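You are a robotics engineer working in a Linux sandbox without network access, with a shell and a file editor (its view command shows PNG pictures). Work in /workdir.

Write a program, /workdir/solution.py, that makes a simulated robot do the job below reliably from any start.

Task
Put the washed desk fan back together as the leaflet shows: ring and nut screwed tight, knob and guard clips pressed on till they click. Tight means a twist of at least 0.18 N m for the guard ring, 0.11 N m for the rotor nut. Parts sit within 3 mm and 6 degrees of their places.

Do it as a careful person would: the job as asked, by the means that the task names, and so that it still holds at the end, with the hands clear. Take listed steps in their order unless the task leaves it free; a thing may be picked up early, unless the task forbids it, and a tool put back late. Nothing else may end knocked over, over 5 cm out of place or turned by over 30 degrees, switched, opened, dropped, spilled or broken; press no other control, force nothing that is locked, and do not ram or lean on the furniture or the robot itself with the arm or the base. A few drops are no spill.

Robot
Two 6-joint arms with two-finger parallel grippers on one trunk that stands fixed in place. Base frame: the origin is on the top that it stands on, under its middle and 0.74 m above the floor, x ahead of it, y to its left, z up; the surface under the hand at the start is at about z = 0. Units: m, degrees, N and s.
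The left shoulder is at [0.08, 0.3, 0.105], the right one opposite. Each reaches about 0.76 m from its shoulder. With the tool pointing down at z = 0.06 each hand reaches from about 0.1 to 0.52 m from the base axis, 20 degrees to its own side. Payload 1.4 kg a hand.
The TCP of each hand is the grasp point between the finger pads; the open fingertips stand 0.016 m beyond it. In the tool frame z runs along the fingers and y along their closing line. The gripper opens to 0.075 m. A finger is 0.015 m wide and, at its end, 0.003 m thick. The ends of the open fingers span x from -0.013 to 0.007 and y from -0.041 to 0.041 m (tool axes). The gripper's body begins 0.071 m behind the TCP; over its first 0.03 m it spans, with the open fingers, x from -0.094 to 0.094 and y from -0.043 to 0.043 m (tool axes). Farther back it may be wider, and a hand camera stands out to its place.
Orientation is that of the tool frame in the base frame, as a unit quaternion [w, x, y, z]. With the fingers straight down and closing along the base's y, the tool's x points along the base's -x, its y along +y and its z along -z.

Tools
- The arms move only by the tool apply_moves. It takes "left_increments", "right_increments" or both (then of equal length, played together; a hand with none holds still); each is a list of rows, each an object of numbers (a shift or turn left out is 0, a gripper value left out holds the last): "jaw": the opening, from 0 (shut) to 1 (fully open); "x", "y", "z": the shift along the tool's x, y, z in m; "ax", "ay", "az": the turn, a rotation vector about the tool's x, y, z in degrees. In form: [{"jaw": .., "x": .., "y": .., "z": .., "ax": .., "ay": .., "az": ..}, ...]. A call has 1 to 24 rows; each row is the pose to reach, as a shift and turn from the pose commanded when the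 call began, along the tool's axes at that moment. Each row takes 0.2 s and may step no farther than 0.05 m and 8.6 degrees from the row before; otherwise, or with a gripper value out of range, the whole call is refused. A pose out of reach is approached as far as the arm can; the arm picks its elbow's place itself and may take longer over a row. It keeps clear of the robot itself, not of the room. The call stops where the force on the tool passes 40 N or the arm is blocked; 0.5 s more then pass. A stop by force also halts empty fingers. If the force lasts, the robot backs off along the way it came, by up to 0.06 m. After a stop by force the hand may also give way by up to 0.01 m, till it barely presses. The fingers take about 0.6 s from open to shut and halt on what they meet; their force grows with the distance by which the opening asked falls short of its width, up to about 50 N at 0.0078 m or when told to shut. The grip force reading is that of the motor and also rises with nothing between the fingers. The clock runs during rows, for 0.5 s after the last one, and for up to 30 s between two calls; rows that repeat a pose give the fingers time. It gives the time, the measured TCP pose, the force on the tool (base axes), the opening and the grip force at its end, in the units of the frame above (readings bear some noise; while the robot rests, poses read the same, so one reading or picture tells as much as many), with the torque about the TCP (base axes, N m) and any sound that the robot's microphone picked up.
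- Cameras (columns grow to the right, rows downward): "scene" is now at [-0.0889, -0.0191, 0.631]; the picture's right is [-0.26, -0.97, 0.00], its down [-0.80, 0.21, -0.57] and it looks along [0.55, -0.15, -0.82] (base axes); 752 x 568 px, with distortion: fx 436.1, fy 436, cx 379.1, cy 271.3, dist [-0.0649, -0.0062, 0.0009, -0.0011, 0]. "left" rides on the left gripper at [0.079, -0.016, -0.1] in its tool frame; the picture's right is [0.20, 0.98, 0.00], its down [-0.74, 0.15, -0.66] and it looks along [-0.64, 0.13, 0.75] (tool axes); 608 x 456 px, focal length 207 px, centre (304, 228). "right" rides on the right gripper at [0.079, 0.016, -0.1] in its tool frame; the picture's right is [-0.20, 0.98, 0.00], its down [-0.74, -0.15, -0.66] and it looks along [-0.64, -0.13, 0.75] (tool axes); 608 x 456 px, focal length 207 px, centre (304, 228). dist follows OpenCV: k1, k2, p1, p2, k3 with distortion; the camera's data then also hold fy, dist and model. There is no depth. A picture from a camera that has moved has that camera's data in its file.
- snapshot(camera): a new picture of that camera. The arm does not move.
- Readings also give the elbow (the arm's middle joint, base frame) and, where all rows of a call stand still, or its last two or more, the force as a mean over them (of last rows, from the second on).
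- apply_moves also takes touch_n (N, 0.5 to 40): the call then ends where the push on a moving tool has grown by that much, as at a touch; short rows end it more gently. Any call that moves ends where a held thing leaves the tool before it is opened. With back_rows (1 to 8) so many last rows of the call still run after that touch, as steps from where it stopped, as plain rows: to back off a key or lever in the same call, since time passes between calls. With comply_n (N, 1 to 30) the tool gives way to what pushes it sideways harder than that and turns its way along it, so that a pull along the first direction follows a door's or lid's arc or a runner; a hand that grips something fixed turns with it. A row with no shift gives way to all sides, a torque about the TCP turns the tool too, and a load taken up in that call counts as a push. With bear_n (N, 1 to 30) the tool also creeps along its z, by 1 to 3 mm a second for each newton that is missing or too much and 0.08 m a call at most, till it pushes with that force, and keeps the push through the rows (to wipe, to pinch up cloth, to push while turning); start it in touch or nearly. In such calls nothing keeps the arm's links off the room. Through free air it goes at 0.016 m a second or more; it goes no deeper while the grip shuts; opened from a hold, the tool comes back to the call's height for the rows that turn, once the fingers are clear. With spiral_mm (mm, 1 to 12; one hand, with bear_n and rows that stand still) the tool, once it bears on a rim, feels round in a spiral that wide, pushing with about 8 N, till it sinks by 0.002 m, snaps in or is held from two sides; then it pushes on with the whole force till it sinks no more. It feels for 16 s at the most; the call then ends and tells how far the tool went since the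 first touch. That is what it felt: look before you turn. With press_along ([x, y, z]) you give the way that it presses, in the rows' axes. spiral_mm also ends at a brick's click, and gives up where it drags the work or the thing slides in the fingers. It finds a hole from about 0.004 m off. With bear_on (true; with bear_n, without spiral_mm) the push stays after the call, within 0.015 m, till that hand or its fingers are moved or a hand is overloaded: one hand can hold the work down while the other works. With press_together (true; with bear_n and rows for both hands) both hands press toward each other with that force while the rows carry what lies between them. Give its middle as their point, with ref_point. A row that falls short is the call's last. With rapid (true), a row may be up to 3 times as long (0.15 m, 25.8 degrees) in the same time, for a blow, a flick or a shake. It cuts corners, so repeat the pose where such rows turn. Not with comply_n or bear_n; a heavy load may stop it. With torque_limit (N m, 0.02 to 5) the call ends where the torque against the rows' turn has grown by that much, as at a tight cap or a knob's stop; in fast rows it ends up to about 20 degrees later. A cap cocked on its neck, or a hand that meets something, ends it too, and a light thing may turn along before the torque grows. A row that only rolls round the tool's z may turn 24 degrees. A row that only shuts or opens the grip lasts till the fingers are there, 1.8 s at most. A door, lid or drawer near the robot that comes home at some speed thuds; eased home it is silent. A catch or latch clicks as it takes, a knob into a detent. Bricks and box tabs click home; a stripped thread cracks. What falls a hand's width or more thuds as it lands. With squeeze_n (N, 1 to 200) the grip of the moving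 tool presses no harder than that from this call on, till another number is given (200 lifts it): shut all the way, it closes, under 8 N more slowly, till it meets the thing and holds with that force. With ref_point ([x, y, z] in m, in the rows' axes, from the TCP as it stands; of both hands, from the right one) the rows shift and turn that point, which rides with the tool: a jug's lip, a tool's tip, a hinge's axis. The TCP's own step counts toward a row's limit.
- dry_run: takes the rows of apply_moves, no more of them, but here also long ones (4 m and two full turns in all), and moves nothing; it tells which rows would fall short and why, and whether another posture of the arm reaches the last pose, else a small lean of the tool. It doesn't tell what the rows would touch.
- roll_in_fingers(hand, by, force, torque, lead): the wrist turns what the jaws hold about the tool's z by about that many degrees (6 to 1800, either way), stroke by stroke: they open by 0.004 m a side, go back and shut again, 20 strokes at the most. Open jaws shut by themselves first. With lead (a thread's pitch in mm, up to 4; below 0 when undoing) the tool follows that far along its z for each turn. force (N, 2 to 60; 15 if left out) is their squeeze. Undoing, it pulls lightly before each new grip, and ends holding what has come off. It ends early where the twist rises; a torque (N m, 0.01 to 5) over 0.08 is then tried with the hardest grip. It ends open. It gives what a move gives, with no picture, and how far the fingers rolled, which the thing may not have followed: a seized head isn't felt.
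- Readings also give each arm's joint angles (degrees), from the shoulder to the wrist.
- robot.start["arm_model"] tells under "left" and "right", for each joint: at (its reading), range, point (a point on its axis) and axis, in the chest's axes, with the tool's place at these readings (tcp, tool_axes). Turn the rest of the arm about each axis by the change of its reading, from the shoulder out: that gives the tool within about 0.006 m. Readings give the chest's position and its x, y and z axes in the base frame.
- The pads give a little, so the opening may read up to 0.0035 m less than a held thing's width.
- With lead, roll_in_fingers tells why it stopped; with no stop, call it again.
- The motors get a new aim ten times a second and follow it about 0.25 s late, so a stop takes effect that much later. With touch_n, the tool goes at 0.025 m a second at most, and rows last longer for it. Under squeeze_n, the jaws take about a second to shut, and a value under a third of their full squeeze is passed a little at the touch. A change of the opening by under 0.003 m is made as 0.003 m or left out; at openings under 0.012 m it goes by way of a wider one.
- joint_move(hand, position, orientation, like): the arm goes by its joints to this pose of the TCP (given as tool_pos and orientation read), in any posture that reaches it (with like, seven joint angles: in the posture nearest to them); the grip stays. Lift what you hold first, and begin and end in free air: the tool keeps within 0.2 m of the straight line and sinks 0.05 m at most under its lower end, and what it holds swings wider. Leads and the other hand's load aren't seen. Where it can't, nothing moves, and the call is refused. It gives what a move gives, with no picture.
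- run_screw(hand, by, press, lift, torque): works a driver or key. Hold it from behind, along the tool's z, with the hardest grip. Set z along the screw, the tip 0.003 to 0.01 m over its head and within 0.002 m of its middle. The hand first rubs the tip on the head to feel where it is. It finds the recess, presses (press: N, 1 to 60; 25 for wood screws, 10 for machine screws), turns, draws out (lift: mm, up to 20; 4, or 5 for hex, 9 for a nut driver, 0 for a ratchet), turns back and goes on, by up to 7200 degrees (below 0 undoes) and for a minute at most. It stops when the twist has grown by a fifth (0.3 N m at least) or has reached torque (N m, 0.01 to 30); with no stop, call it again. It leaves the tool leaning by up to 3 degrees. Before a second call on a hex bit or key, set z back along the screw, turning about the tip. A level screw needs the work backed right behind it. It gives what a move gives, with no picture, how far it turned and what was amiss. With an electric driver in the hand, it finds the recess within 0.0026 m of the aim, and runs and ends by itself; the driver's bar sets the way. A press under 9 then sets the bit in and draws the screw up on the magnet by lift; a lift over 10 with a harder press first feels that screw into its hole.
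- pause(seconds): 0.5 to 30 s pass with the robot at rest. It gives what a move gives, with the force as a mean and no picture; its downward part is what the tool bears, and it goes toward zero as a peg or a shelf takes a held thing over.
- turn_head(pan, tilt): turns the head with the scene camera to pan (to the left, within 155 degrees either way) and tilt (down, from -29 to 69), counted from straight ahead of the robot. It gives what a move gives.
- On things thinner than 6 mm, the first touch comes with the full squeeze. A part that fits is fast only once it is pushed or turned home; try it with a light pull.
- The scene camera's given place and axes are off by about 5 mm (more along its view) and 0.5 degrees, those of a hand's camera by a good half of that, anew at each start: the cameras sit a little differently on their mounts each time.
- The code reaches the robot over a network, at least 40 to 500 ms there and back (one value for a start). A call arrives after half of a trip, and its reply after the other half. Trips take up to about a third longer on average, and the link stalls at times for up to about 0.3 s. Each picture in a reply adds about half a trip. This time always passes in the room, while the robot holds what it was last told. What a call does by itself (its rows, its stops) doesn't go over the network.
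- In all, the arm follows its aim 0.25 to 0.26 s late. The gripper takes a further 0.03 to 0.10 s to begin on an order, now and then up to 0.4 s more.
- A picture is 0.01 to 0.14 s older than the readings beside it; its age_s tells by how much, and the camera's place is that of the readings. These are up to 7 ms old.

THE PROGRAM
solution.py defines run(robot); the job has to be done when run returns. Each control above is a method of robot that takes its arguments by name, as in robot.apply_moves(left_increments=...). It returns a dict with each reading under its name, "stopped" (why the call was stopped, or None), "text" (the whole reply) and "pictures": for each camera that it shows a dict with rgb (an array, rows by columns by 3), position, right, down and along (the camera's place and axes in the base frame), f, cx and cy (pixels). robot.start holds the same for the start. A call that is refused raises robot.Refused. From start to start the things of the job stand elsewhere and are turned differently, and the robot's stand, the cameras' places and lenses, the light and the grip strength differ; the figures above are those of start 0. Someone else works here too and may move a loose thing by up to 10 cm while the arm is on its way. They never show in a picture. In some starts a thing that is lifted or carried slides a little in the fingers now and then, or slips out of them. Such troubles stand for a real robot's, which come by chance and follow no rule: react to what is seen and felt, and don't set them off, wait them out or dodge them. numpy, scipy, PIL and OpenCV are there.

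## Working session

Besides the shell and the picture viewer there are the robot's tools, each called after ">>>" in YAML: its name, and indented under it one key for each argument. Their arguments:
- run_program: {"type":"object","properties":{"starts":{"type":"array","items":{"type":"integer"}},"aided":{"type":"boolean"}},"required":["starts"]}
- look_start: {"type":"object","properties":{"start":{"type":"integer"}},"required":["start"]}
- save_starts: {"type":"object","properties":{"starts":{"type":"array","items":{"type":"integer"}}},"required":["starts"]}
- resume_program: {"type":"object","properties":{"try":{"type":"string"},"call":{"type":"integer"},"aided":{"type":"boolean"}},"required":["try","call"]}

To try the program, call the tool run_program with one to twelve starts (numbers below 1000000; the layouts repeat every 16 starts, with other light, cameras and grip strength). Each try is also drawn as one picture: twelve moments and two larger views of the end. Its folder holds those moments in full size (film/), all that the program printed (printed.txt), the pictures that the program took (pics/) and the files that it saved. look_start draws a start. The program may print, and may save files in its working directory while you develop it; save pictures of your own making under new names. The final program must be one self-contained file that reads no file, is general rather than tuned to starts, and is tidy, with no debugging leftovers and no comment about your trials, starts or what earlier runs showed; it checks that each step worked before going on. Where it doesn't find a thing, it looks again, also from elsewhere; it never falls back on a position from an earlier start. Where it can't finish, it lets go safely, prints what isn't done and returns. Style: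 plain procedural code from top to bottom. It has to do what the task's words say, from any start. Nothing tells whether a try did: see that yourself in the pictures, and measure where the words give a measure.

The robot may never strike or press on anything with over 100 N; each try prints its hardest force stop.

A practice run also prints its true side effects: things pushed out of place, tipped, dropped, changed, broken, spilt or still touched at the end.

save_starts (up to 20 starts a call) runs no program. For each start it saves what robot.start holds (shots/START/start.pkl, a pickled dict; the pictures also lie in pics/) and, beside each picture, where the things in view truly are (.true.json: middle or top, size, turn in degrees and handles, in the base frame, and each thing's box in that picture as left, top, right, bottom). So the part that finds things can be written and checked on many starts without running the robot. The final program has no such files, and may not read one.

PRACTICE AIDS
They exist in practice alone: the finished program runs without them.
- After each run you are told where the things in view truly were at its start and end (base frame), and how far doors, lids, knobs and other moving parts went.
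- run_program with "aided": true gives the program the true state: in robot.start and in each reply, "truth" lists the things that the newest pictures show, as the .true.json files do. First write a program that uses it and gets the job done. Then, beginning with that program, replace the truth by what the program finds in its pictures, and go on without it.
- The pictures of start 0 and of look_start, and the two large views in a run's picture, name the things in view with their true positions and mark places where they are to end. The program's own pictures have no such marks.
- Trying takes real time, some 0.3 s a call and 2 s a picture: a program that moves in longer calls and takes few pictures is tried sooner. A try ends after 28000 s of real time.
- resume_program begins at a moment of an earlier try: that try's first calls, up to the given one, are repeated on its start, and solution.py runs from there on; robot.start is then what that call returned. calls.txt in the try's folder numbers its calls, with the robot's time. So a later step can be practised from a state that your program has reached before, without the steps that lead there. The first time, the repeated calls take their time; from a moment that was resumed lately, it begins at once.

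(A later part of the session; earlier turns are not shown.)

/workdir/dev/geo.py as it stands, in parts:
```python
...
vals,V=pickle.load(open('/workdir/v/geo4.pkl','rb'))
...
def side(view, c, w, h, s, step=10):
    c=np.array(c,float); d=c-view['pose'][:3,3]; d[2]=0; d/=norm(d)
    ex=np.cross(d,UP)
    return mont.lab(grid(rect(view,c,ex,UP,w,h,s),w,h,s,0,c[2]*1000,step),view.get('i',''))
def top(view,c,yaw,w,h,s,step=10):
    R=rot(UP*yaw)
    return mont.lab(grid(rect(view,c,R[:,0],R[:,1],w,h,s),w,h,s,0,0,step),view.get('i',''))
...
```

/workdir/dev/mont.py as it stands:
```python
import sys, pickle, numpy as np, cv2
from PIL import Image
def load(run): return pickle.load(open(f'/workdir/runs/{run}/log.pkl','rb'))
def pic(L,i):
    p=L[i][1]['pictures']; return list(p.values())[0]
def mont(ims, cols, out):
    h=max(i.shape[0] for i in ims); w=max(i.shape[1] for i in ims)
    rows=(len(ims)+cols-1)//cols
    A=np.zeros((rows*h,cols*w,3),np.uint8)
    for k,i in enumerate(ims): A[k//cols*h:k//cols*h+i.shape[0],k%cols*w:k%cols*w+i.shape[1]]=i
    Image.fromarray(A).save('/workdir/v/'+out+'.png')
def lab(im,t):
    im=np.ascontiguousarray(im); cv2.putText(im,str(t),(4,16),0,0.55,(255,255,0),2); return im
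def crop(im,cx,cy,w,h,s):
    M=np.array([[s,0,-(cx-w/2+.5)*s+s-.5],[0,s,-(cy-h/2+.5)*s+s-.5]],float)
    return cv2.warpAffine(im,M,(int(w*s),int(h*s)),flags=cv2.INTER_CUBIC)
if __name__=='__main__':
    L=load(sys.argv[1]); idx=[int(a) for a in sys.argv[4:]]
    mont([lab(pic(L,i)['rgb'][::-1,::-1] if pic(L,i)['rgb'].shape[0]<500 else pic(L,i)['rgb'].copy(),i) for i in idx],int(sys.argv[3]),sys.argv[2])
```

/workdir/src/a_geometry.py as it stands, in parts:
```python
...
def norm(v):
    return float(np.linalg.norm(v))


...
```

View /workdir/v/a.png

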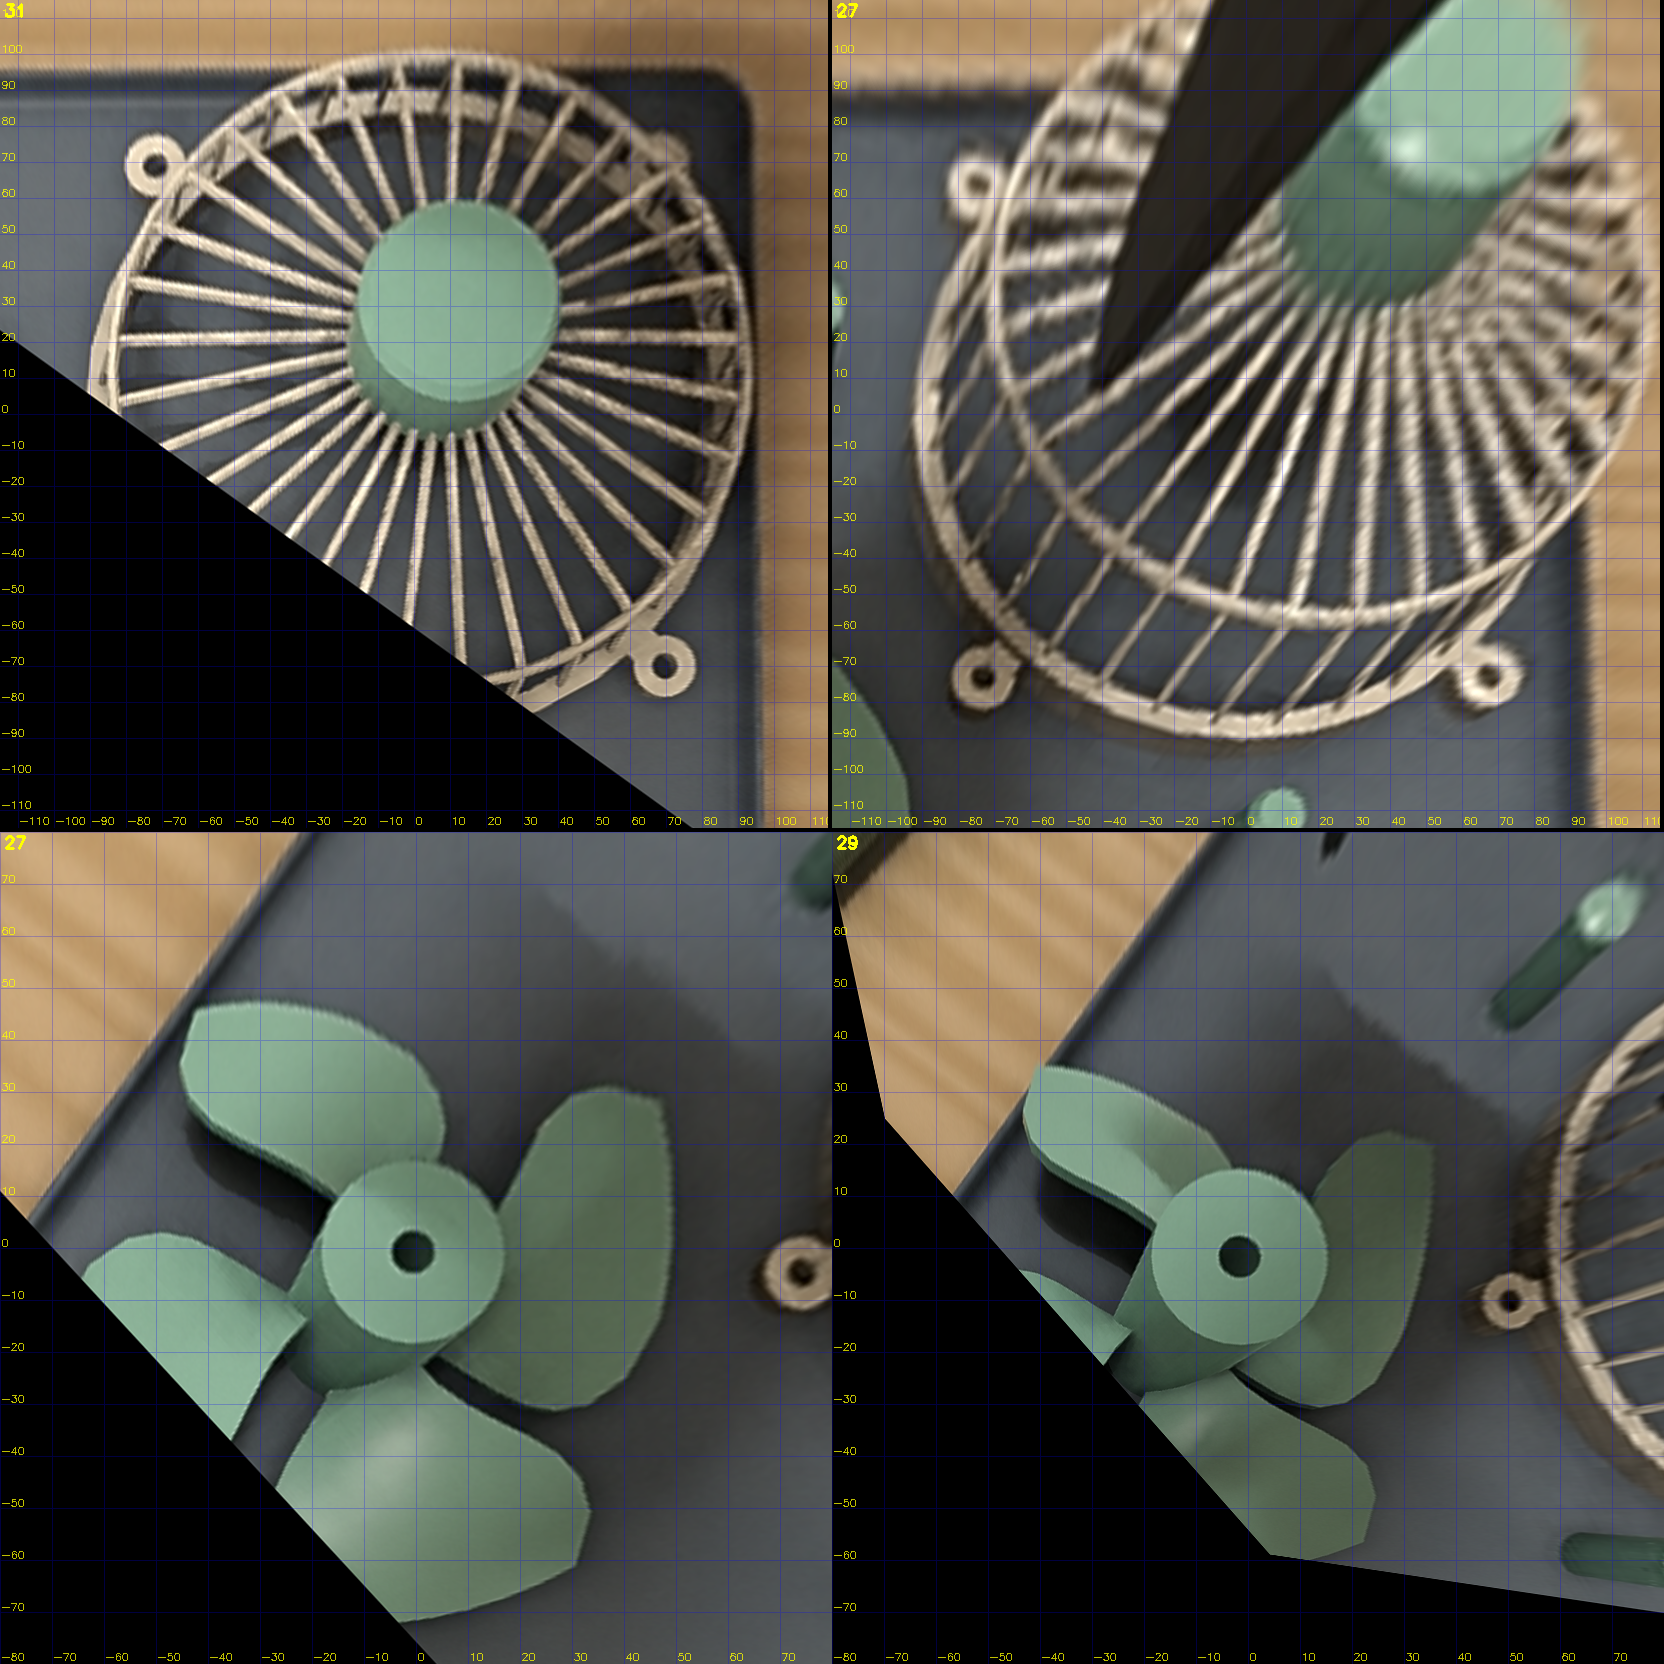

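View /workdir/v/b.png

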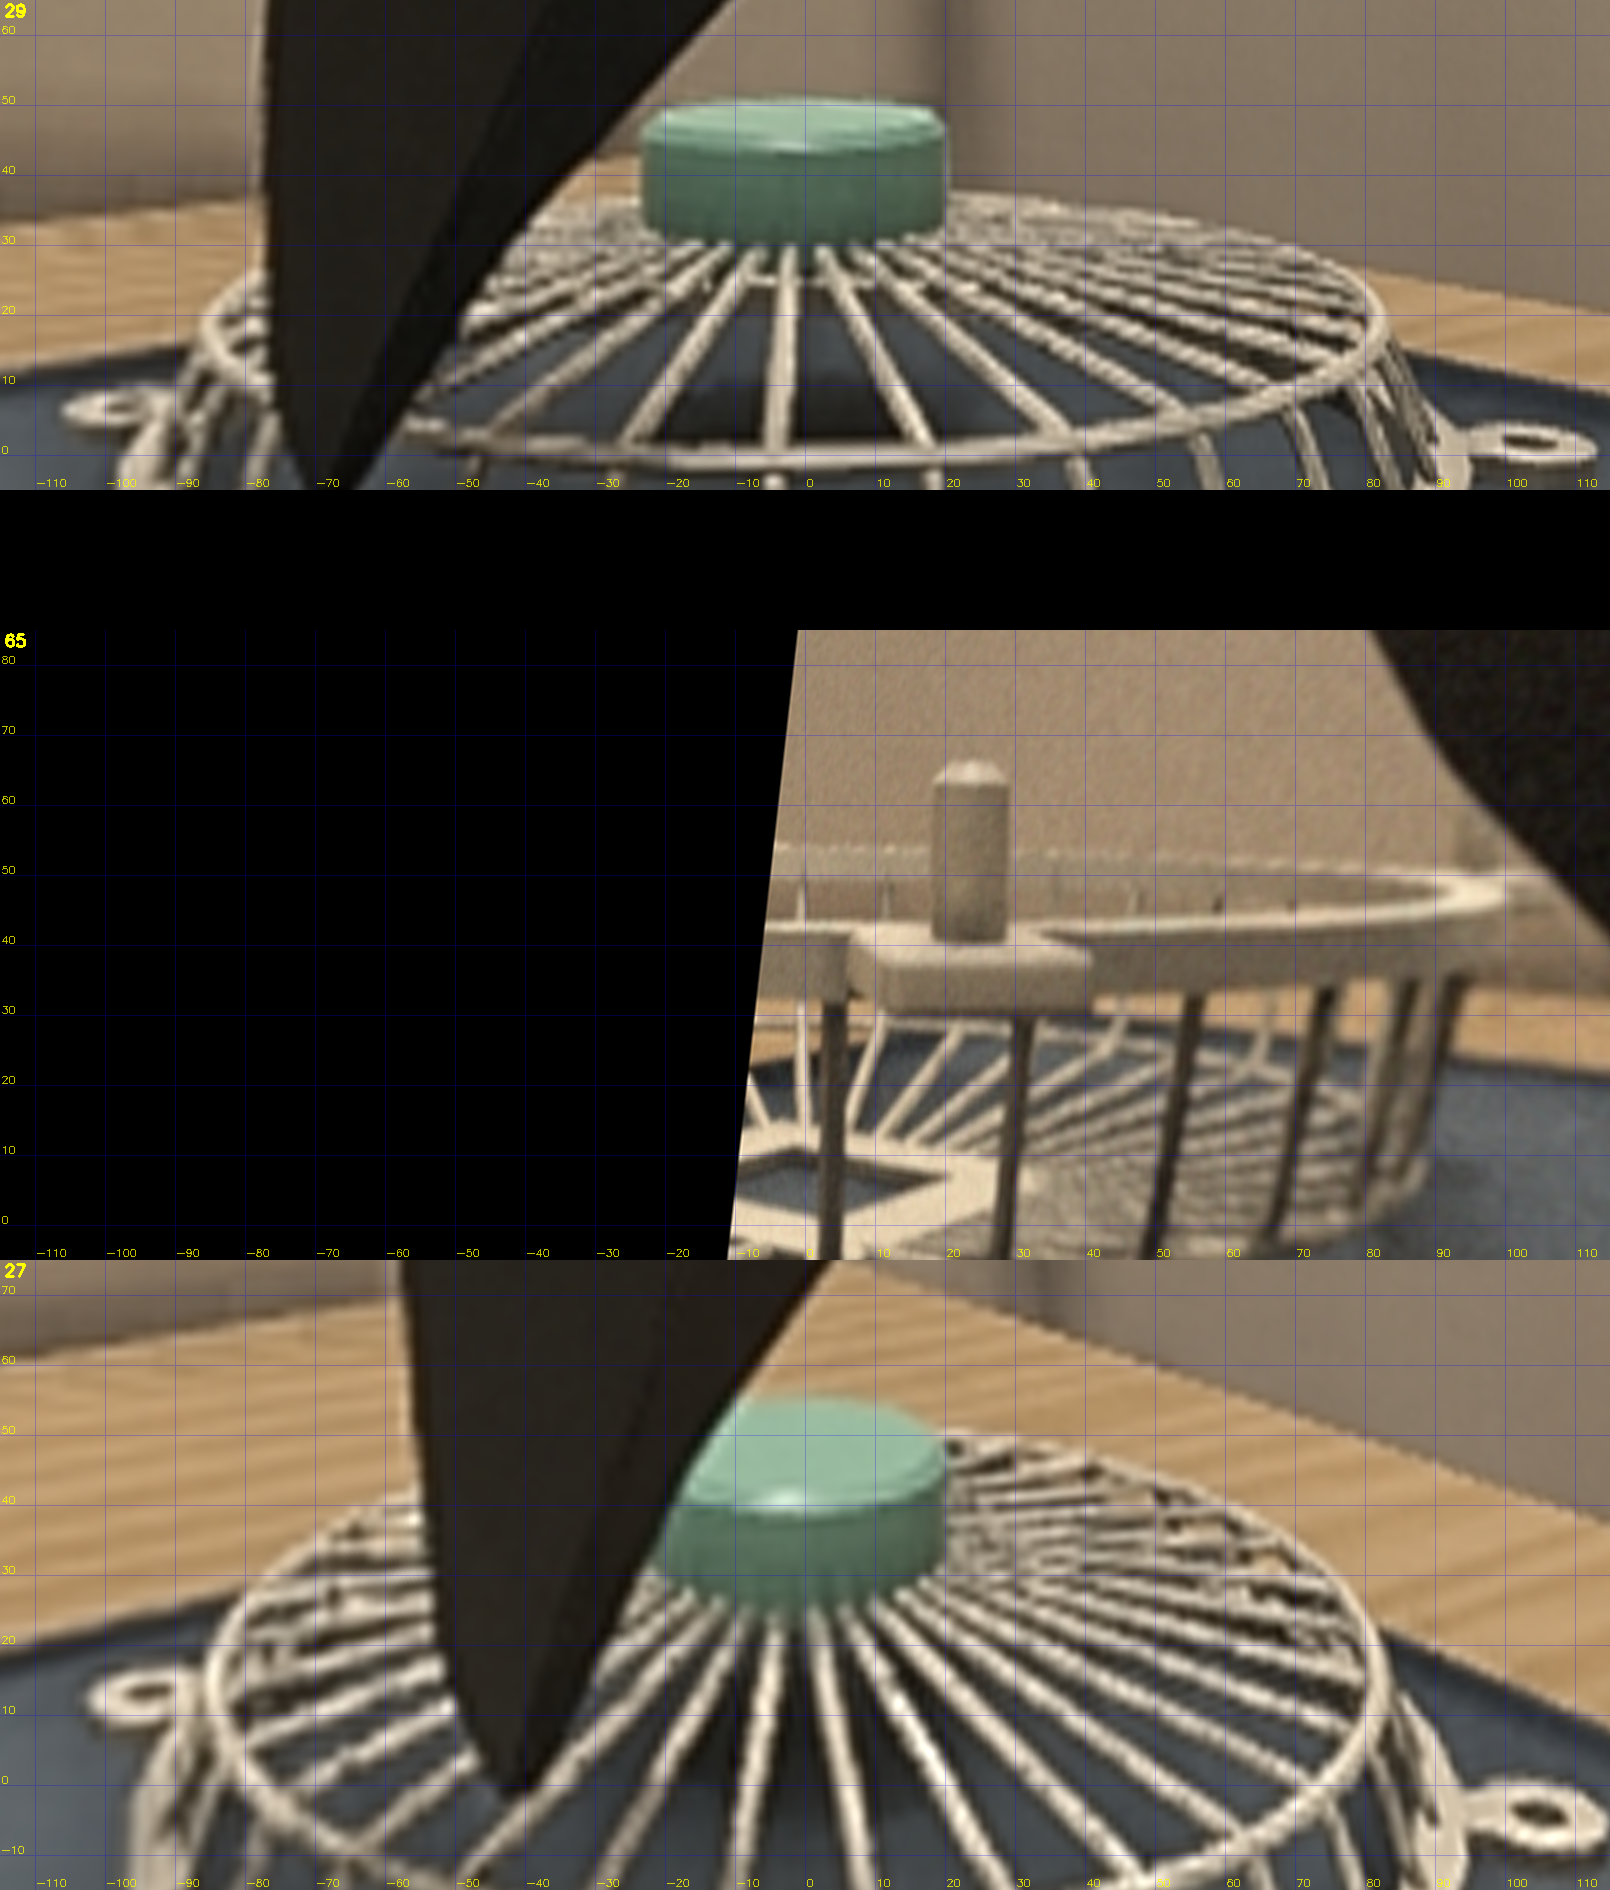

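```bash
cd /workdir && cat > /tmp/t.py <<'EOF'
import json,glob,numpy as np,pickle
print(glob.glob('/workdir/shots/0/*'),glob.glob('/workdir/shots/0/pics/*'))
for s in range(16):
    T={}
    for f in sorted(glob.glob(f'/workdir/shots/{s}/pics/*.true.json')):
        d=json.load(open(f)); d=d if isinstance(d,list) else d.get('things',d)
        for t in d: T.setdefault(t['name'],{})[tuple(t['centre'])]=t
    b=list(T['desk fan body'].values())[0]; y=np.radians(b['yaw']); c=np.array(b['centre'][:2])
    ax=c+0.035*np.array([-np.sin(y),np.cos(y)])
    f=lambda n:' '.join('(%.2f,%.2f|%.0f)'%(*t['centre'][:2],t.get('yaw',0)) for t in T.get(n,{}).values())
    print(s,'axis',ax.round(3),b['yaw'],'rL %.2f rR %.2f'%(np.linalg.norm(ax-[0.06,0.3]),np.linalg.norm(ax-[0.06,-0.3])),'LT',f('left fan tray'),'RT',f('right fan tray'),'leaf',f('desk fan leaflet'), [k for k in T if 'fan' not in k and 'guard' not in k and k not in('speed knob','rotor nut')])
    print('    rear',f('rear guard'),'rotor',f('fan rotor'),'front',f('front guard'),'knob',f('speed knob'),'ring',f('guard ring'),'nut',f('rotor nut'),'clips',' '.join('(%.2f,%.2f)'%tuple(t['centre'][:2]) for t in T['guard clip'].values()))
EOF
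python /tmp/t.py
```

```text
['/workdir/shots/0/start.pkl', '/workdir/shots/0/pics'] ['/workdir/shots/0/pics/000_scene.png', '/workdir/shots/0/pics/000_left.json', '/workdir/shots/0/pics/000_left.png', '/workdir/shots/0/pics/000_scene.json', '/workdir/shots/0/pics/000_scene.true.json', '/workdir/shots/0/pics/000_right.true.json', '/workdir/shots/0/pics/000_right.png', '/workdir/shots/0/pics/000_left.true.json', '/workdir/shots/0/pics/000_right.json']
0 axis [ 0.317 -0.217] 177.0 rL 0.58 rR 0.27 LT (0.34,0.12|-90) RT (0.34,-0.52|-90) leaf  ['daisy t-shirt']
    rear (0.38,0.21|-5) rotor (0.25,-0.43|-55) front (0.40,-0.58|-90) knob (0.16,0.23|-177) ring (0.45,-0.01|166) nut (0.22,0.20|7) clips (0.19,-0.03) (0.26,-0.01) (0.43,-0.43) (0.28,-0.60)
1 axis [ 0.401 -0.1  ] -105.0 rL 0.53 rR 0.40 LT (0.34,0.23|-90) RT (0.34,-0.41|-90) leaf (0.60,-0.10|-90) ['daisy t-shirt']
    rear (0.45,0.27|89) rotor (0.25,-0.33|-55) front (0.40,-0.48|-90) knob (0.26,0.34|-144) ring (0.39,0.10|-122) nut (0.24,0.21|129) clips (0.20,0.12) (0.23,0.15) (0.27,-0.57) (0.21,-0.50)
2 axis [ 0.365 -0.137] 100.0 rL 0.53 rR 0.35 LT (0.36,0.16|-84) RT (0.39,-0.47|-90) leaf (0.65,-0.14|-90) ['daisy t-shirt']
    rear (0.46,0.26|-164) rotor (0.30,-0.38|-55) front (0.45,-0.53|-90) knob (0.49,0.13|99) ring (0.46,0.06|-84) nut (0.28,0.17|98) clips (0.22,0.21) (0.33,0.23) (0.26,-0.55) (0.26,-0.60)
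3 axis [ 0.457 -0.052] -90.0 rL 0.53 rR 0.47 LT (0.39,0.28|-90) RT (0.39,-0.36|-90) leaf (0.65,-0.04|-90) ['daisy t-shirt']
    rear (0.38,0.38|-179) rotor (0.30,-0.28|-55) front (0.45,-0.43|-90) knob (0.24,0.22|-8) ring (0.47,0.17|-90) nut (0.41,0.18|-52) clips (0.20,0.26) (0.33,0.17) (0.46,-0.31) (0.33,-0.43)
4 axis [0.356 0.177] 87.0 rL 0.32 rR 0.56 LT (0.39,0.47|-90) RT (0.39,-0.17|-90) leaf (0.65,0.15|-90) []
    rear (0.42,0.57|18) rotor (0.30,-0.08|-55) front (0.45,-0.23|-90) knob (0.27,0.33|0) ring (0.45,0.38|-16) nut (0.34,0.41|-117) clips (0.24,0.54) (0.30,0.32) (0.21,-0.23) (0.52,-0.11)
5 axis [0.447 0.206] -83.0 rL 0.40 rR 0.64 LT (0.39,0.47|-90) RT (0.39,-0.17|-90) leaf (0.65,0.15|-90) []
    rear (0.44,0.54|-90) rotor (0.30,-0.08|-55) front (0.45,-0.23|-90) knob (0.27,0.44|-163) ring (0.48,0.34|-118) nut (0.41,0.36|-86) clips (0.37,0.39) (0.31,0.35) (0.46,-0.09) (0.24,-0.22)
6 axis [ 0.385 -0.087] 90.0 rL 0.51 rR 0.39 LT (0.39,0.17|-90) RT (0.39,-0.47|-90) leaf (0.65,-0.16|-90) ['daisy t-shirt']
    rear (0.40,0.29|-91) rotor (0.30,-0.38|-55) front (0.45,-0.53|-90) knob (0.45,0.15|129) ring (0.43,0.08|33) nut (0.51,0.14|-95) clips (0.33,0.17) (0.25,0.22) (0.24,-0.61) (0.28,-0.55)
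7 axis [0.445 0.187] -88.0 rL 0.40 rR 0.62 LT (0.39,0.47|-90) RT (0.39,-0.17|-90) leaf (0.65,0.15|-90) []
    rear (0.45,0.52|-6) rotor (0.30,-0.08|-55) front (0.45,-0.23|-90) knob (0.25,0.55|30) ring (0.47,0.36|-90) nut (0.41,0.39|18) clips (0.32,0.45) (0.39,0.30) (0.24,-0.32) (0.48,-0.12)
8 axis [ 0.399 -0.058] -95.0 rL 0.49 rR 0.42 LT (0.34,0.23|-90) RT (0.34,-0.41|-90) leaf (0.60,-0.10|-90) ['daisy t-shirt']
    rear (0.43,0.29|109) rotor (0.25,-0.33|-55) front (0.40,-0.48|-90) knob (0.23,0.21|-168) ring (0.39,0.12|171) nut (0.27,0.22|80) clips (0.33,0.15) (0.20,0.11) (0.27,-0.56) (0.23,-0.59)
9 axis [ 0.444 -0.04 ] -81.0 rL 0.51 rR 0.46 LT (0.36,0.29|-83) RT (0.39,-0.36|-90) leaf (0.65,-0.04|-90) ['daisy t-shirt']
    rear (0.37,0.38|87) rotor (0.30,-0.28|-55) front (0.45,-0.43|-90) knob (0.24,0.22|77) ring (0.50,0.09|-31) nut (0.40,0.18|170) clips (0.21,0.34) (0.24,0.28) (0.50,-0.29) (0.30,-0.49)
10 axis [ 0.458 -0.147] -82.0 rL 0.60 rR 0.43 LT (0.39,0.17|-90) RT (0.39,-0.47|-90) leaf (0.65,-0.14|-90) ['daisy t-shirt']
    rear (0.44,0.27|-99) rotor (0.30,-0.38|-55) front (0.45,-0.53|-90) knob (0.22,-0.00|21) ring (0.50,-0.01|117) nut (0.26,0.27|-10) clips (0.21,0.15) (0.29,0.13) (0.24,-0.65) (0.28,-0.66)
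11 axis [ 0.361 -0.101] 72.0 rL 0.50 rR 0.36 LT (0.37,0.18|-86) RT (0.39,-0.47|-90) leaf (0.65,-0.14|-90) ['daisy t-shirt']
    rear (0.38,0.27|-85) rotor (0.30,-0.38|-55) front (0.45,-0.53|-90) knob (0.51,0.15|-125) ring (0.48,0.07|-39) nut (0.44,0.14|177) clips (0.24,0.27) (0.38,0.16) (0.21,-0.50) (0.32,-0.55)
12 axis [ 0.462 -0.055] -87.0 rL 0.54 rR 0.47 LT (0.37,0.27|-91) RT (0.39,-0.36|-90) leaf (0.65,-0.04|-90) ['daisy t-shirt']
    rear (0.46,0.34|-57) rotor (0.30,-0.28|-55) front (0.45,-0.43|-90) knob (0.24,0.14|-44) ring (0.46,0.15|-91) nut (0.31,0.18|62) clips (0.23,0.33) (0.23,0.30) (0.32,-0.46) (0.31,-0.41)
13 axis [0.454 0.201] -88.0 rL 0.41 rR 0.64 LT (0.39,0.47|-90) RT (0.39,-0.17|-90) leaf (0.65,0.15|-90) []
    rear (0.44,0.54|-90) rotor (0.30,-0.08|-55) front (0.45,-0.23|-90) knob (0.39,0.34|114) ring (0.47,0.36|-90) nut (0.34,0.39|90) clips (0.26,0.46) (0.22,0.30) (0.21,-0.31) (0.34,-0.22)
14 axis [0.45 0.16] -93.0 rL 0.41 rR 0.60 LT (0.39,0.47|-90) RT (0.39,-0.17|-90) leaf (0.65,0.15|-90) []
    rear (0.49,0.55|-37) rotor (0.30,-0.08|-55) front (0.45,-0.23|-90) knob  ring (0.45,0.37|85) nut (0.32,0.36|-23) clips (0.26,0.30) (0.30,0.40) (0.21,-0.33) (0.25,-0.21)
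15 axis [ 0.387 -0.083] 95.0 rL 0.50 rR 0.39 LT (0.37,0.27|-87) RT (0.38,-0.38|-88) leaf (0.65,-0.04|-90) ['daisy t-shirt']
    rear (0.36,0.38|2) rotor (0.29,-0.30|-53) front (0.44,-0.45|-88) knob (0.38,0.17|-88) ring (0.44,0.16|-74) nut (0.30,0.14|-35) clips (0.24,0.13) (0.27,0.24) (0.32,-0.53)
```

View /workdir/v/grip.png

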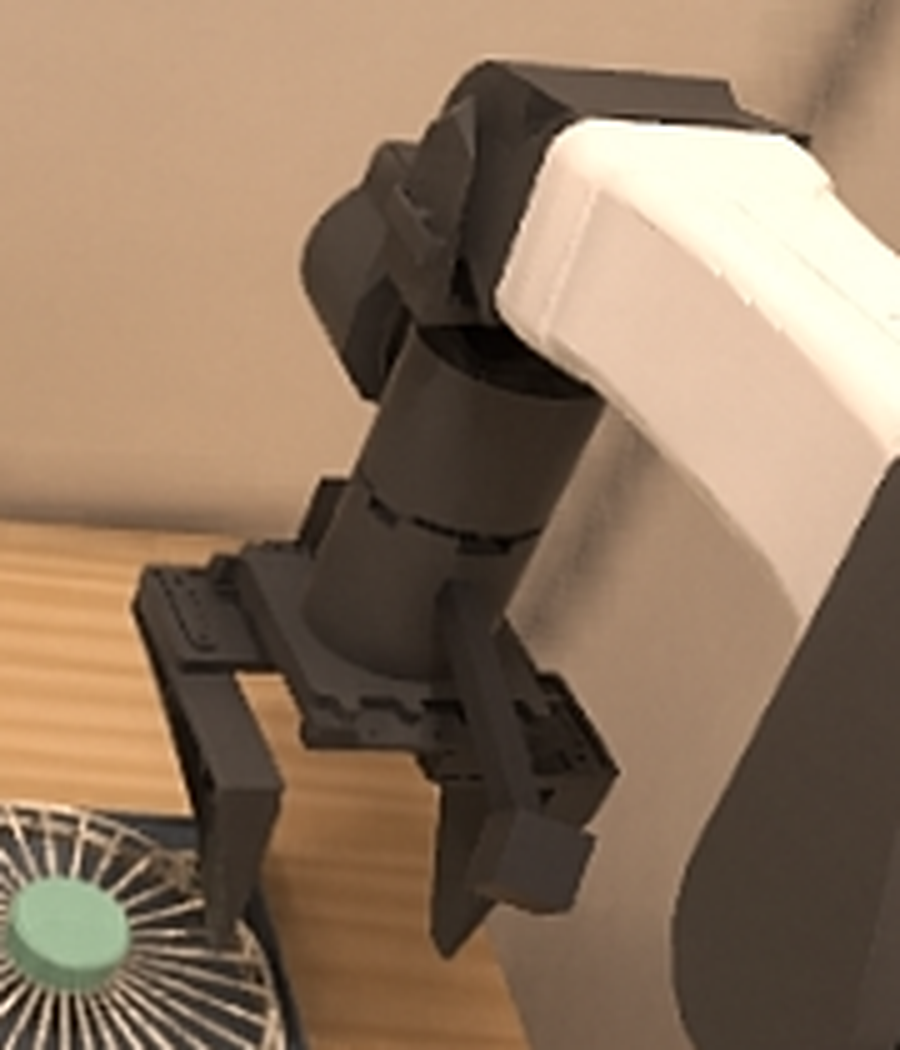

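```bash
cd /workdir && cat solution.py && cat runs/008_start3/printed.txt | head -70; cat dev/t_cal.py; sed -n 1,5p runs/008_start3/calls.txt; python - <<'EOF'
import pickle,numpy as np
s=pickle.load(open('/workdir/shots/3/start.pkl','rb'))
m=s['arm_model']['right']
for k,v in m.items(): print(k,np.round(v,4).tolist())
EOF
```

```text
import sys
sys.path.insert(0, '/workdir/dev')
from devlib import *
def rep(h, tag):
    a = ARM[h]; r = NOW['reply']; w = np.r_[r[h + '_ft_force'], r[h + '_wrist_torque']]
    print('%-6s %.1f' % (tag, r['clock']), 'err', gap(chain(h, a['q'])[0], chain(h, a['aim'])[0])[:3] * 1e3, 'lag', (a['aim'] - a['q']) / DEG, w[:3])
def run(robot):
    begin(robot); h = 'right'
    A = motor_angles(h, pose(around(h, 0.2, 0.25, 0.25), hand_axes(0.2, 0.6)))
    B = motor_angles(h, pose(around(h, 0.25, 0.48, 0.2), hand_axes(0.25, 0.55)))
    for e in (1e-5, 3e-4, 1.5e-3):
        play({h: in_steps(h, [A])}); rep(h, 'A')
        play({h: in_steps(h, [B])}); rep(h, 'B')
        for n in (2, 2, 4): play({h: [B + [e * (k % 2), 0, 0, 0, 0, 0] for k in range(1, n + 1)]}); rep(h, 'h%d' % n)
    play({h: in_steps(h, [A])}); rep(h, 'A')
    P = in_steps(h, [B]); a = P[-2]
    play({h: P[:-1] + [B + (a - B) * f for f in (0.5, 0.25, 0.12, 0.06, 0.03, 0)]}); rep(h, 'ease')
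    for q in (A, B, A):
        t = chain(h, q)[0]
        call('joint_move', hand=h, position=list(t[:3, 3]), orientation=list(np.roll(Rotation.from_matrix(t[:3, :3]).as_quat(), 1))); ARM[h]['aim'] = q; rep(h, 'jm')
    play({h: in_steps(h, [B])}); rep(h, 'B')
    for z in range(1, 8):
        play({h: [motor_angles(h, raised(true_tool(h, B), -z * 0.004))]}); rep(h, 'down')
    save()
A      1.8 err [0.43 0.39 1.42] lag [-0.03  0.03 -0.28  0.02 -0.09  0.2 ] [ 2.1 -0.9  2.1]
B      4.0 err [5.96 0.81 2.38] lag [-0.15  1.75 -3.2   1.06 -0.31 -0.4 ] [-1.7 -0.7 -0.1]
h2     5.0 err [5.37 0.4  2.19] lag [-0.17  1.61 -2.96  1.03 -0.27 -0.42] [-5.9 -1.3 -2.7]
h2     6.1 err [5.38 0.4  2.1 ] lag [-0.17  1.61 -2.95  1.02 -0.27 -0.42] [-4.5 -1.6 -1.7]
h4     7.5 err [5.44 0.22 2.36] lag [-0.19  1.6  -2.97  1.02 -0.27 -0.42] [-4.1 -1.5 -2.6]
A      9.7 err [-4.46 -4.09 -0.13] lag [-0.84 -0.49  0.07  0.98 -0.28 -0.23] [2.2 0.2 4.4]
B      11.9 err [ 2.44  3.05 -1.08] lag [ 0.26  0.61 -0.64 -0.16 -0.08 -0.09] [-8.5 -1.2 -5.7]
h2     12.9 err [ 0.73  2.39 -2.61] lag [ 0.23  0.36 -0.01 -0.16 -0.09 -0.09] [-4.9 -1.3 -3.5]
h2     13.9 err [ 0.68  2.3  -2.65] lag [ 0.22  0.33  0.05 -0.19 -0.09 -0.09] [-4.2 -0.7 -2.1]
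h4     15.4 err [-0.21  1.84 -2.62] lag [ 0.2   0.09  0.41 -0.25 -0.09 -0.1 ] [-4.5 -0.9 -2.9]
A      17.6 err [-5.03 -1.54 -0.84] lag [-0.05 -0.65  0.39  0.74  0.1   0.01] [ 2.7 -0.8  3.9]
B      20.0 err [ 0.05  1.71 -0.92] lag [ 0.24 -0.57  1.28 -1.06  0.11 -0.01] [-8.7 -2.1 -5.6]
h2     21.0 err [-0.12  1.17 -1.34] lag [ 0.17 -0.58  1.38 -1.05  0.1   0.02] [-1.5 -0.7 -0.2]
h2     22.0 err [-0.53  0.87  0.75] lag [ 0.15 -0.46  0.66 -0.49  0.1   0.01] [ 3.  -0.3  2. ]
h4     23.5 err [-0.47  0.54  2.57] lag [ 0.11 -0.43  0.22 -0.23  0.11 -0.01] [1.2 0.4 0.7]
A      25.7 err [-3.66 -1.66 -1.91] lag [-0.24 -0.14  0.17  0.85 -0.09 -0.1 ] [ 0.3  0.7 -0.2]
ease   28.9 err [ 0.8   0.2  -2.86] lag [ 0.05  0.15  0.4  -0.36  0.09 -0.19] [-3.4 -1.3 -1.2]
jm     30.3 err [-3.53 -1.75 -2.16] lag [-0.12 -0.16  0.25  0.76  0.18  0.09] [1.1 0.3 1.7]
jm     31.7 err [ 3.77  2.49 -0.26] lag [ 0.19  1.   -1.42  0.16 -0.01 -0.22] [-9.2 -3.3 -6.2]
jm     33.3 err [-3.55 -2.12 -2.52] lag [-0.34 -0.27  0.44  0.63  0.    0.18] [1.1 1.1 1.2]
B      35.7 err [ 4.06  2.39 -1.13] lag [ 0.17  0.96 -1.13 -0.09 -0.03 -0.22] [-9.2 -3.  -5.6]
down   36.5 err [ 0.51  1.47 -2.69] lag [ 0.17  0.47 -0.23  0.12 -0.01 -0.18] [2.2 1.3 2.7]
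down   37.4 err [0.31 1.68 0.05] lag [ 0.2   0.05 -0.04 -0.14 -0.01 -0.18] [3.1 1.1 4.1]
down   38.2 err [-0.73  1.05  2.86] lag [ 0.15 -0.32 -0.05  0.02 -0.02 -0.19] [8.3 1.4 4.9]
down   39.0 err [-0.14  1.11  6.17] lag [ 0.15 -0.52 -0.35  0.   -0.   -0.16] [6.5 1.7 2.7]
down   39.8 err [-0.62  1.13  6.09] lag [ 0.16 -0.51 -0.38  0.16 -0.01 -0.15] [5.9 0.8 1.9]
down   40.6 err [-0.95  1.14  5.96] lag [ 0.18 -0.62 -0.19  0.09  0.01 -0.19] [6.5 1.2 3.4]
down   41.5 err [-0.25  1.36  6.61] lag [ 0.19 -0.46 -0.56  0.23  0.01 -0.19] [5.1 1.  3.2]
from devlib import *
import pickle
SV,X,pin=pickle.load(open('/workdir/v/ba.pkl','rb'))
for run in ('005_start3','005_start35'):
    L,V=replay(run); ks=sorted(V)
    ref={v['i']:pose(v['Tt'],v['Rt']) for v in SV if v['run']==run and v['nin']>100}
    for name,sel in (('all',ks[::2]),('8a',ks[0:8]+ks[36:44]+ks[-1:]),('8b',ks[10:18]+ks[46:54]+ks[-1:]),('6+2',ks[18:24]+ks[27:29]+ks[54:60]+ks[63:65]+ks[-1:])):
        set_calibration(np.zeros(36))
        vs=[dict(V[k]) for k in sel]; t=time.time(); n=calibrate(vs); c=calibration_values()
        print(run,name,'%.1fs'%(time.time()-t),n.astype(int)[::3])
        for v in c[:30].reshape(2,15): print('   ',v[:3]*1e3,v[3:12]/DEG,v[12:]*1e3)
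        print('   head',c[30:33]*1e3,c[33:]/DEG)
        T=[(h,true_tool(h,motor_angles(h,pose(around(h,s*.6,.38,z),hand_axes(s*.6,.3))))) for h,s in (('left',-1),('right',1)) for z in (.02,.15)]
        if name=='all': Q=[(h,motor_angles(h,t),t) for h,t in T]
        else: print('   tool diff',[np.round(gap(t,true_tool(h,q))[:3]*1e3,1) for h,q,t in Q])
1 1.8 s apply_moves
2 4.0 s apply_moves
3 5.0 s apply_moves
4 6.1 s apply_moves
5 7.5 s apply_moves
at [0.37, 26.21, 0.0, 73.19, 82.41, 89.66, -0.47]
range [[-148.0, 173.0], [-88.0, 118.0], [0.0, 0.0], [2.0, 175.0], [-88.0, 88.0], [2.0, 178.0], [-118.0, 118.0]]
point [[0.06, -0.3, -0.0409], [0.08, -0.2998, 0.0], [0.08, -0.2998, 0.0], [0.1966, -0.2991, 0.2369], [0.4481, -0.2974, 0.2561], [0.4852, -0.2972, 0.1808], [0.4446, -0.2973, 0.1468]]
axis [[0.0, 0.0, 1.0], [-0.0065, 1.0, 0.0], [0.0, 0.0, 0.0], [-0.0065, 1.0, 0.0], [-0.0065, 1.0, 0.0], [-0.9995, -0.0065, 0.0316], [-0.0317, 0.0057, -0.9995]]Traceback (most recent call last):
  File "<stdin>", line 4, in <module>
    return _wrapfunc(a, 'round', decimals=decimals, out=out)
    return _wrapit(obj, method, *args, **kwds)
    result = getattr(arr, method)(*args, **kwds)
numpy._core._exceptions._UFuncOutputCastingError: Cannot cast ufunc 'multiply' output from dtype('float64') to dtype('bool') with casting rule 'same_kind'
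```

```bash
cd /workdir && cat > /tmp/t.py <<'EOF'
exec(open('/workdir/dev/geo.py').read())
for i in (18,20,50,52): print(i,[t for t in V[i]['truth'] if 'body' in t['name']], V[i]['pose'][:3,3])
ax=np.array([0.4516,-0.0505]); ax2=ax+[0.012,0.006]
ims=[top(V[i],(a[0]-0.04,a[1],z),0,240,170,3.5,10) for i,a,z in ((18,ax,0.016),(20,ax2,0.016),(50,ax2,0.016),(80,ax2,0.016))]
ims+=[side(V[i],(*a,0.08),240,170,3.5,10) for i,a in ((20,ax2),(71,ax2))]
mont.mont(ims,2,'a')
EOF
python /tmp/t.py
```

```text
18 [{'name': 'desk fan body', 'centre': [0.422, -0.052, 0.084], 'size': [0.141, 0.208, 0.168], 'yaw': -90.0, 'tilt': 0, 'foot_top_z': [0.0, 0.168]}] [ 0.25 -0.11  0.15]
20 [{'name': 'desk fan body', 'centre': [0.433, -0.047, 0.084], 'size': [0.141, 0.208, 0.168], 'yaw': -90.0, 'tilt': 0, 'foot_top_z': [0.0, 0.168]}] [ 0.28 -0.08  0.1 ]
50 [{'name': 'desk fan body', 'centre': [0.434, -0.046, 0.084], 'size': [0.141, 0.208, 0.168], 'yaw': -90.0, 'tilt': 0, 'foot_top_z': [0.0, 0.168]}] [0.28 0.04 0.15]
52 [{'name': 'desk fan body', 'centre': [0.435, -0.046, 0.084], 'size': [0.141, 0.208, 0.168], 'yaw': -89.0, 'tilt': 0, 'foot_top_z': [0.0, 0.168]}] [ 0.31 -0.01  0.09]
```

View /workdir/v/a.png

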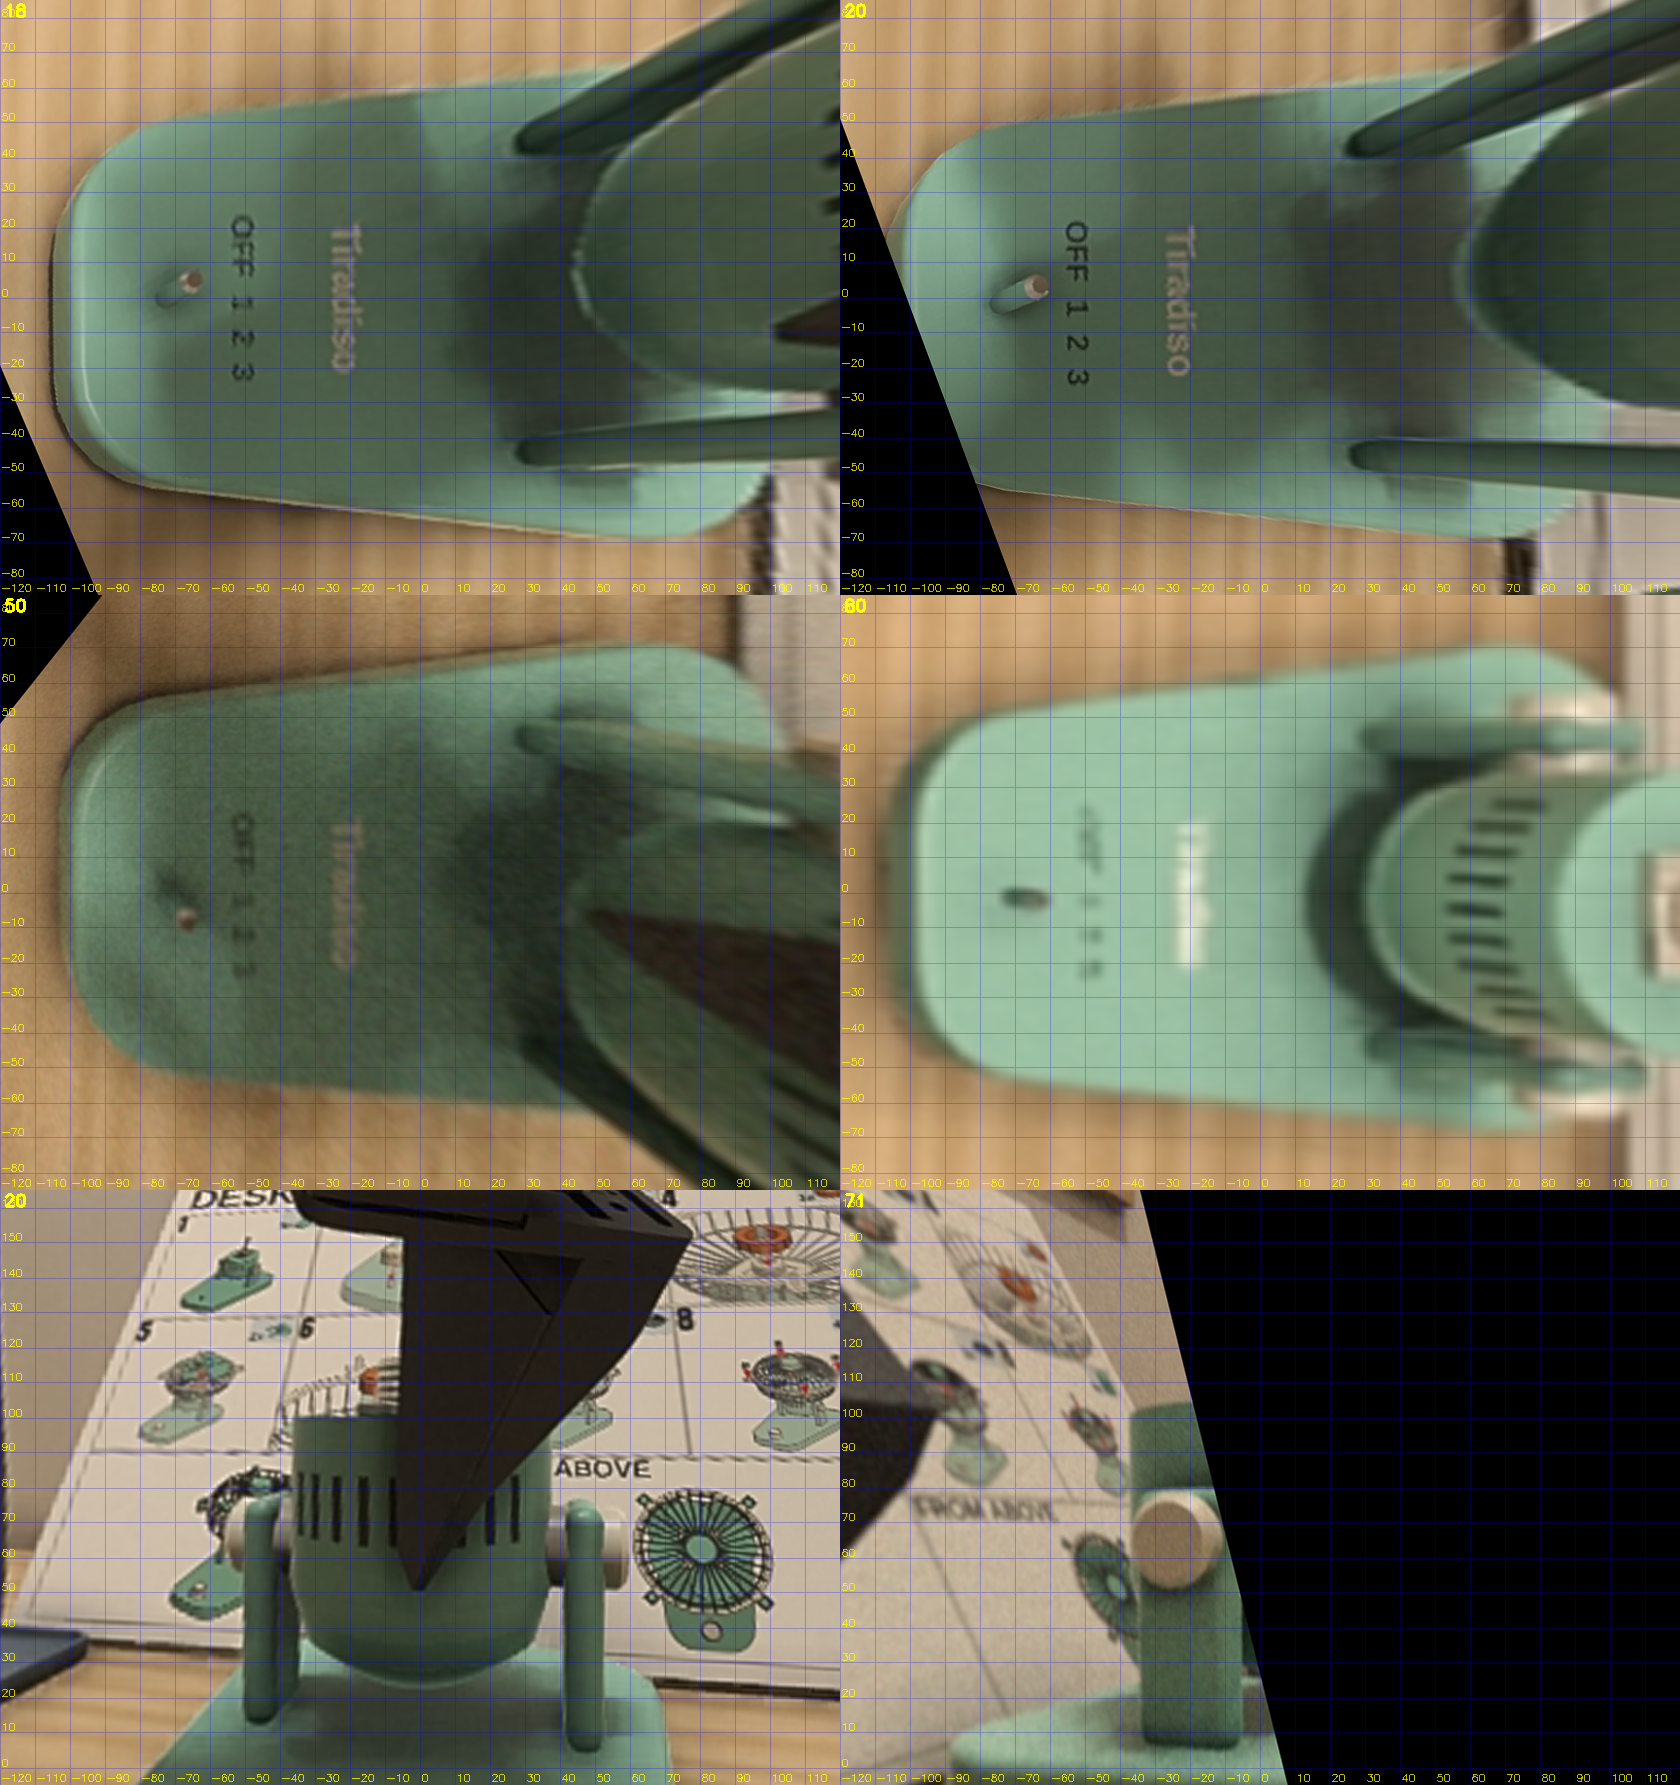

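```bash
cd /workdir && cat > /tmp/t.py <<'EOF'
exec(open('/workdir/dev/geo.py').read())
o=np.array([-0.008,0.002])
ims=[side(V[i],(*(np.array(c)+o),0.015),60,50,9,5) for i,c in ((65,(0.245,0.217)),(74,(0.245,0.217)),(68,(0.475,0.165)),(71,(0.407,0.185)),(77,(0.407,0.185)),(71,(0.475,0.165)),(77,(0.329,0.165)),(29,(0.327,-0.431)),(29,(0.304,-0.279)))]
mont.mont(ims,3,'a')
EOF
python /tmp/t.py
```

```text
(no output)
```

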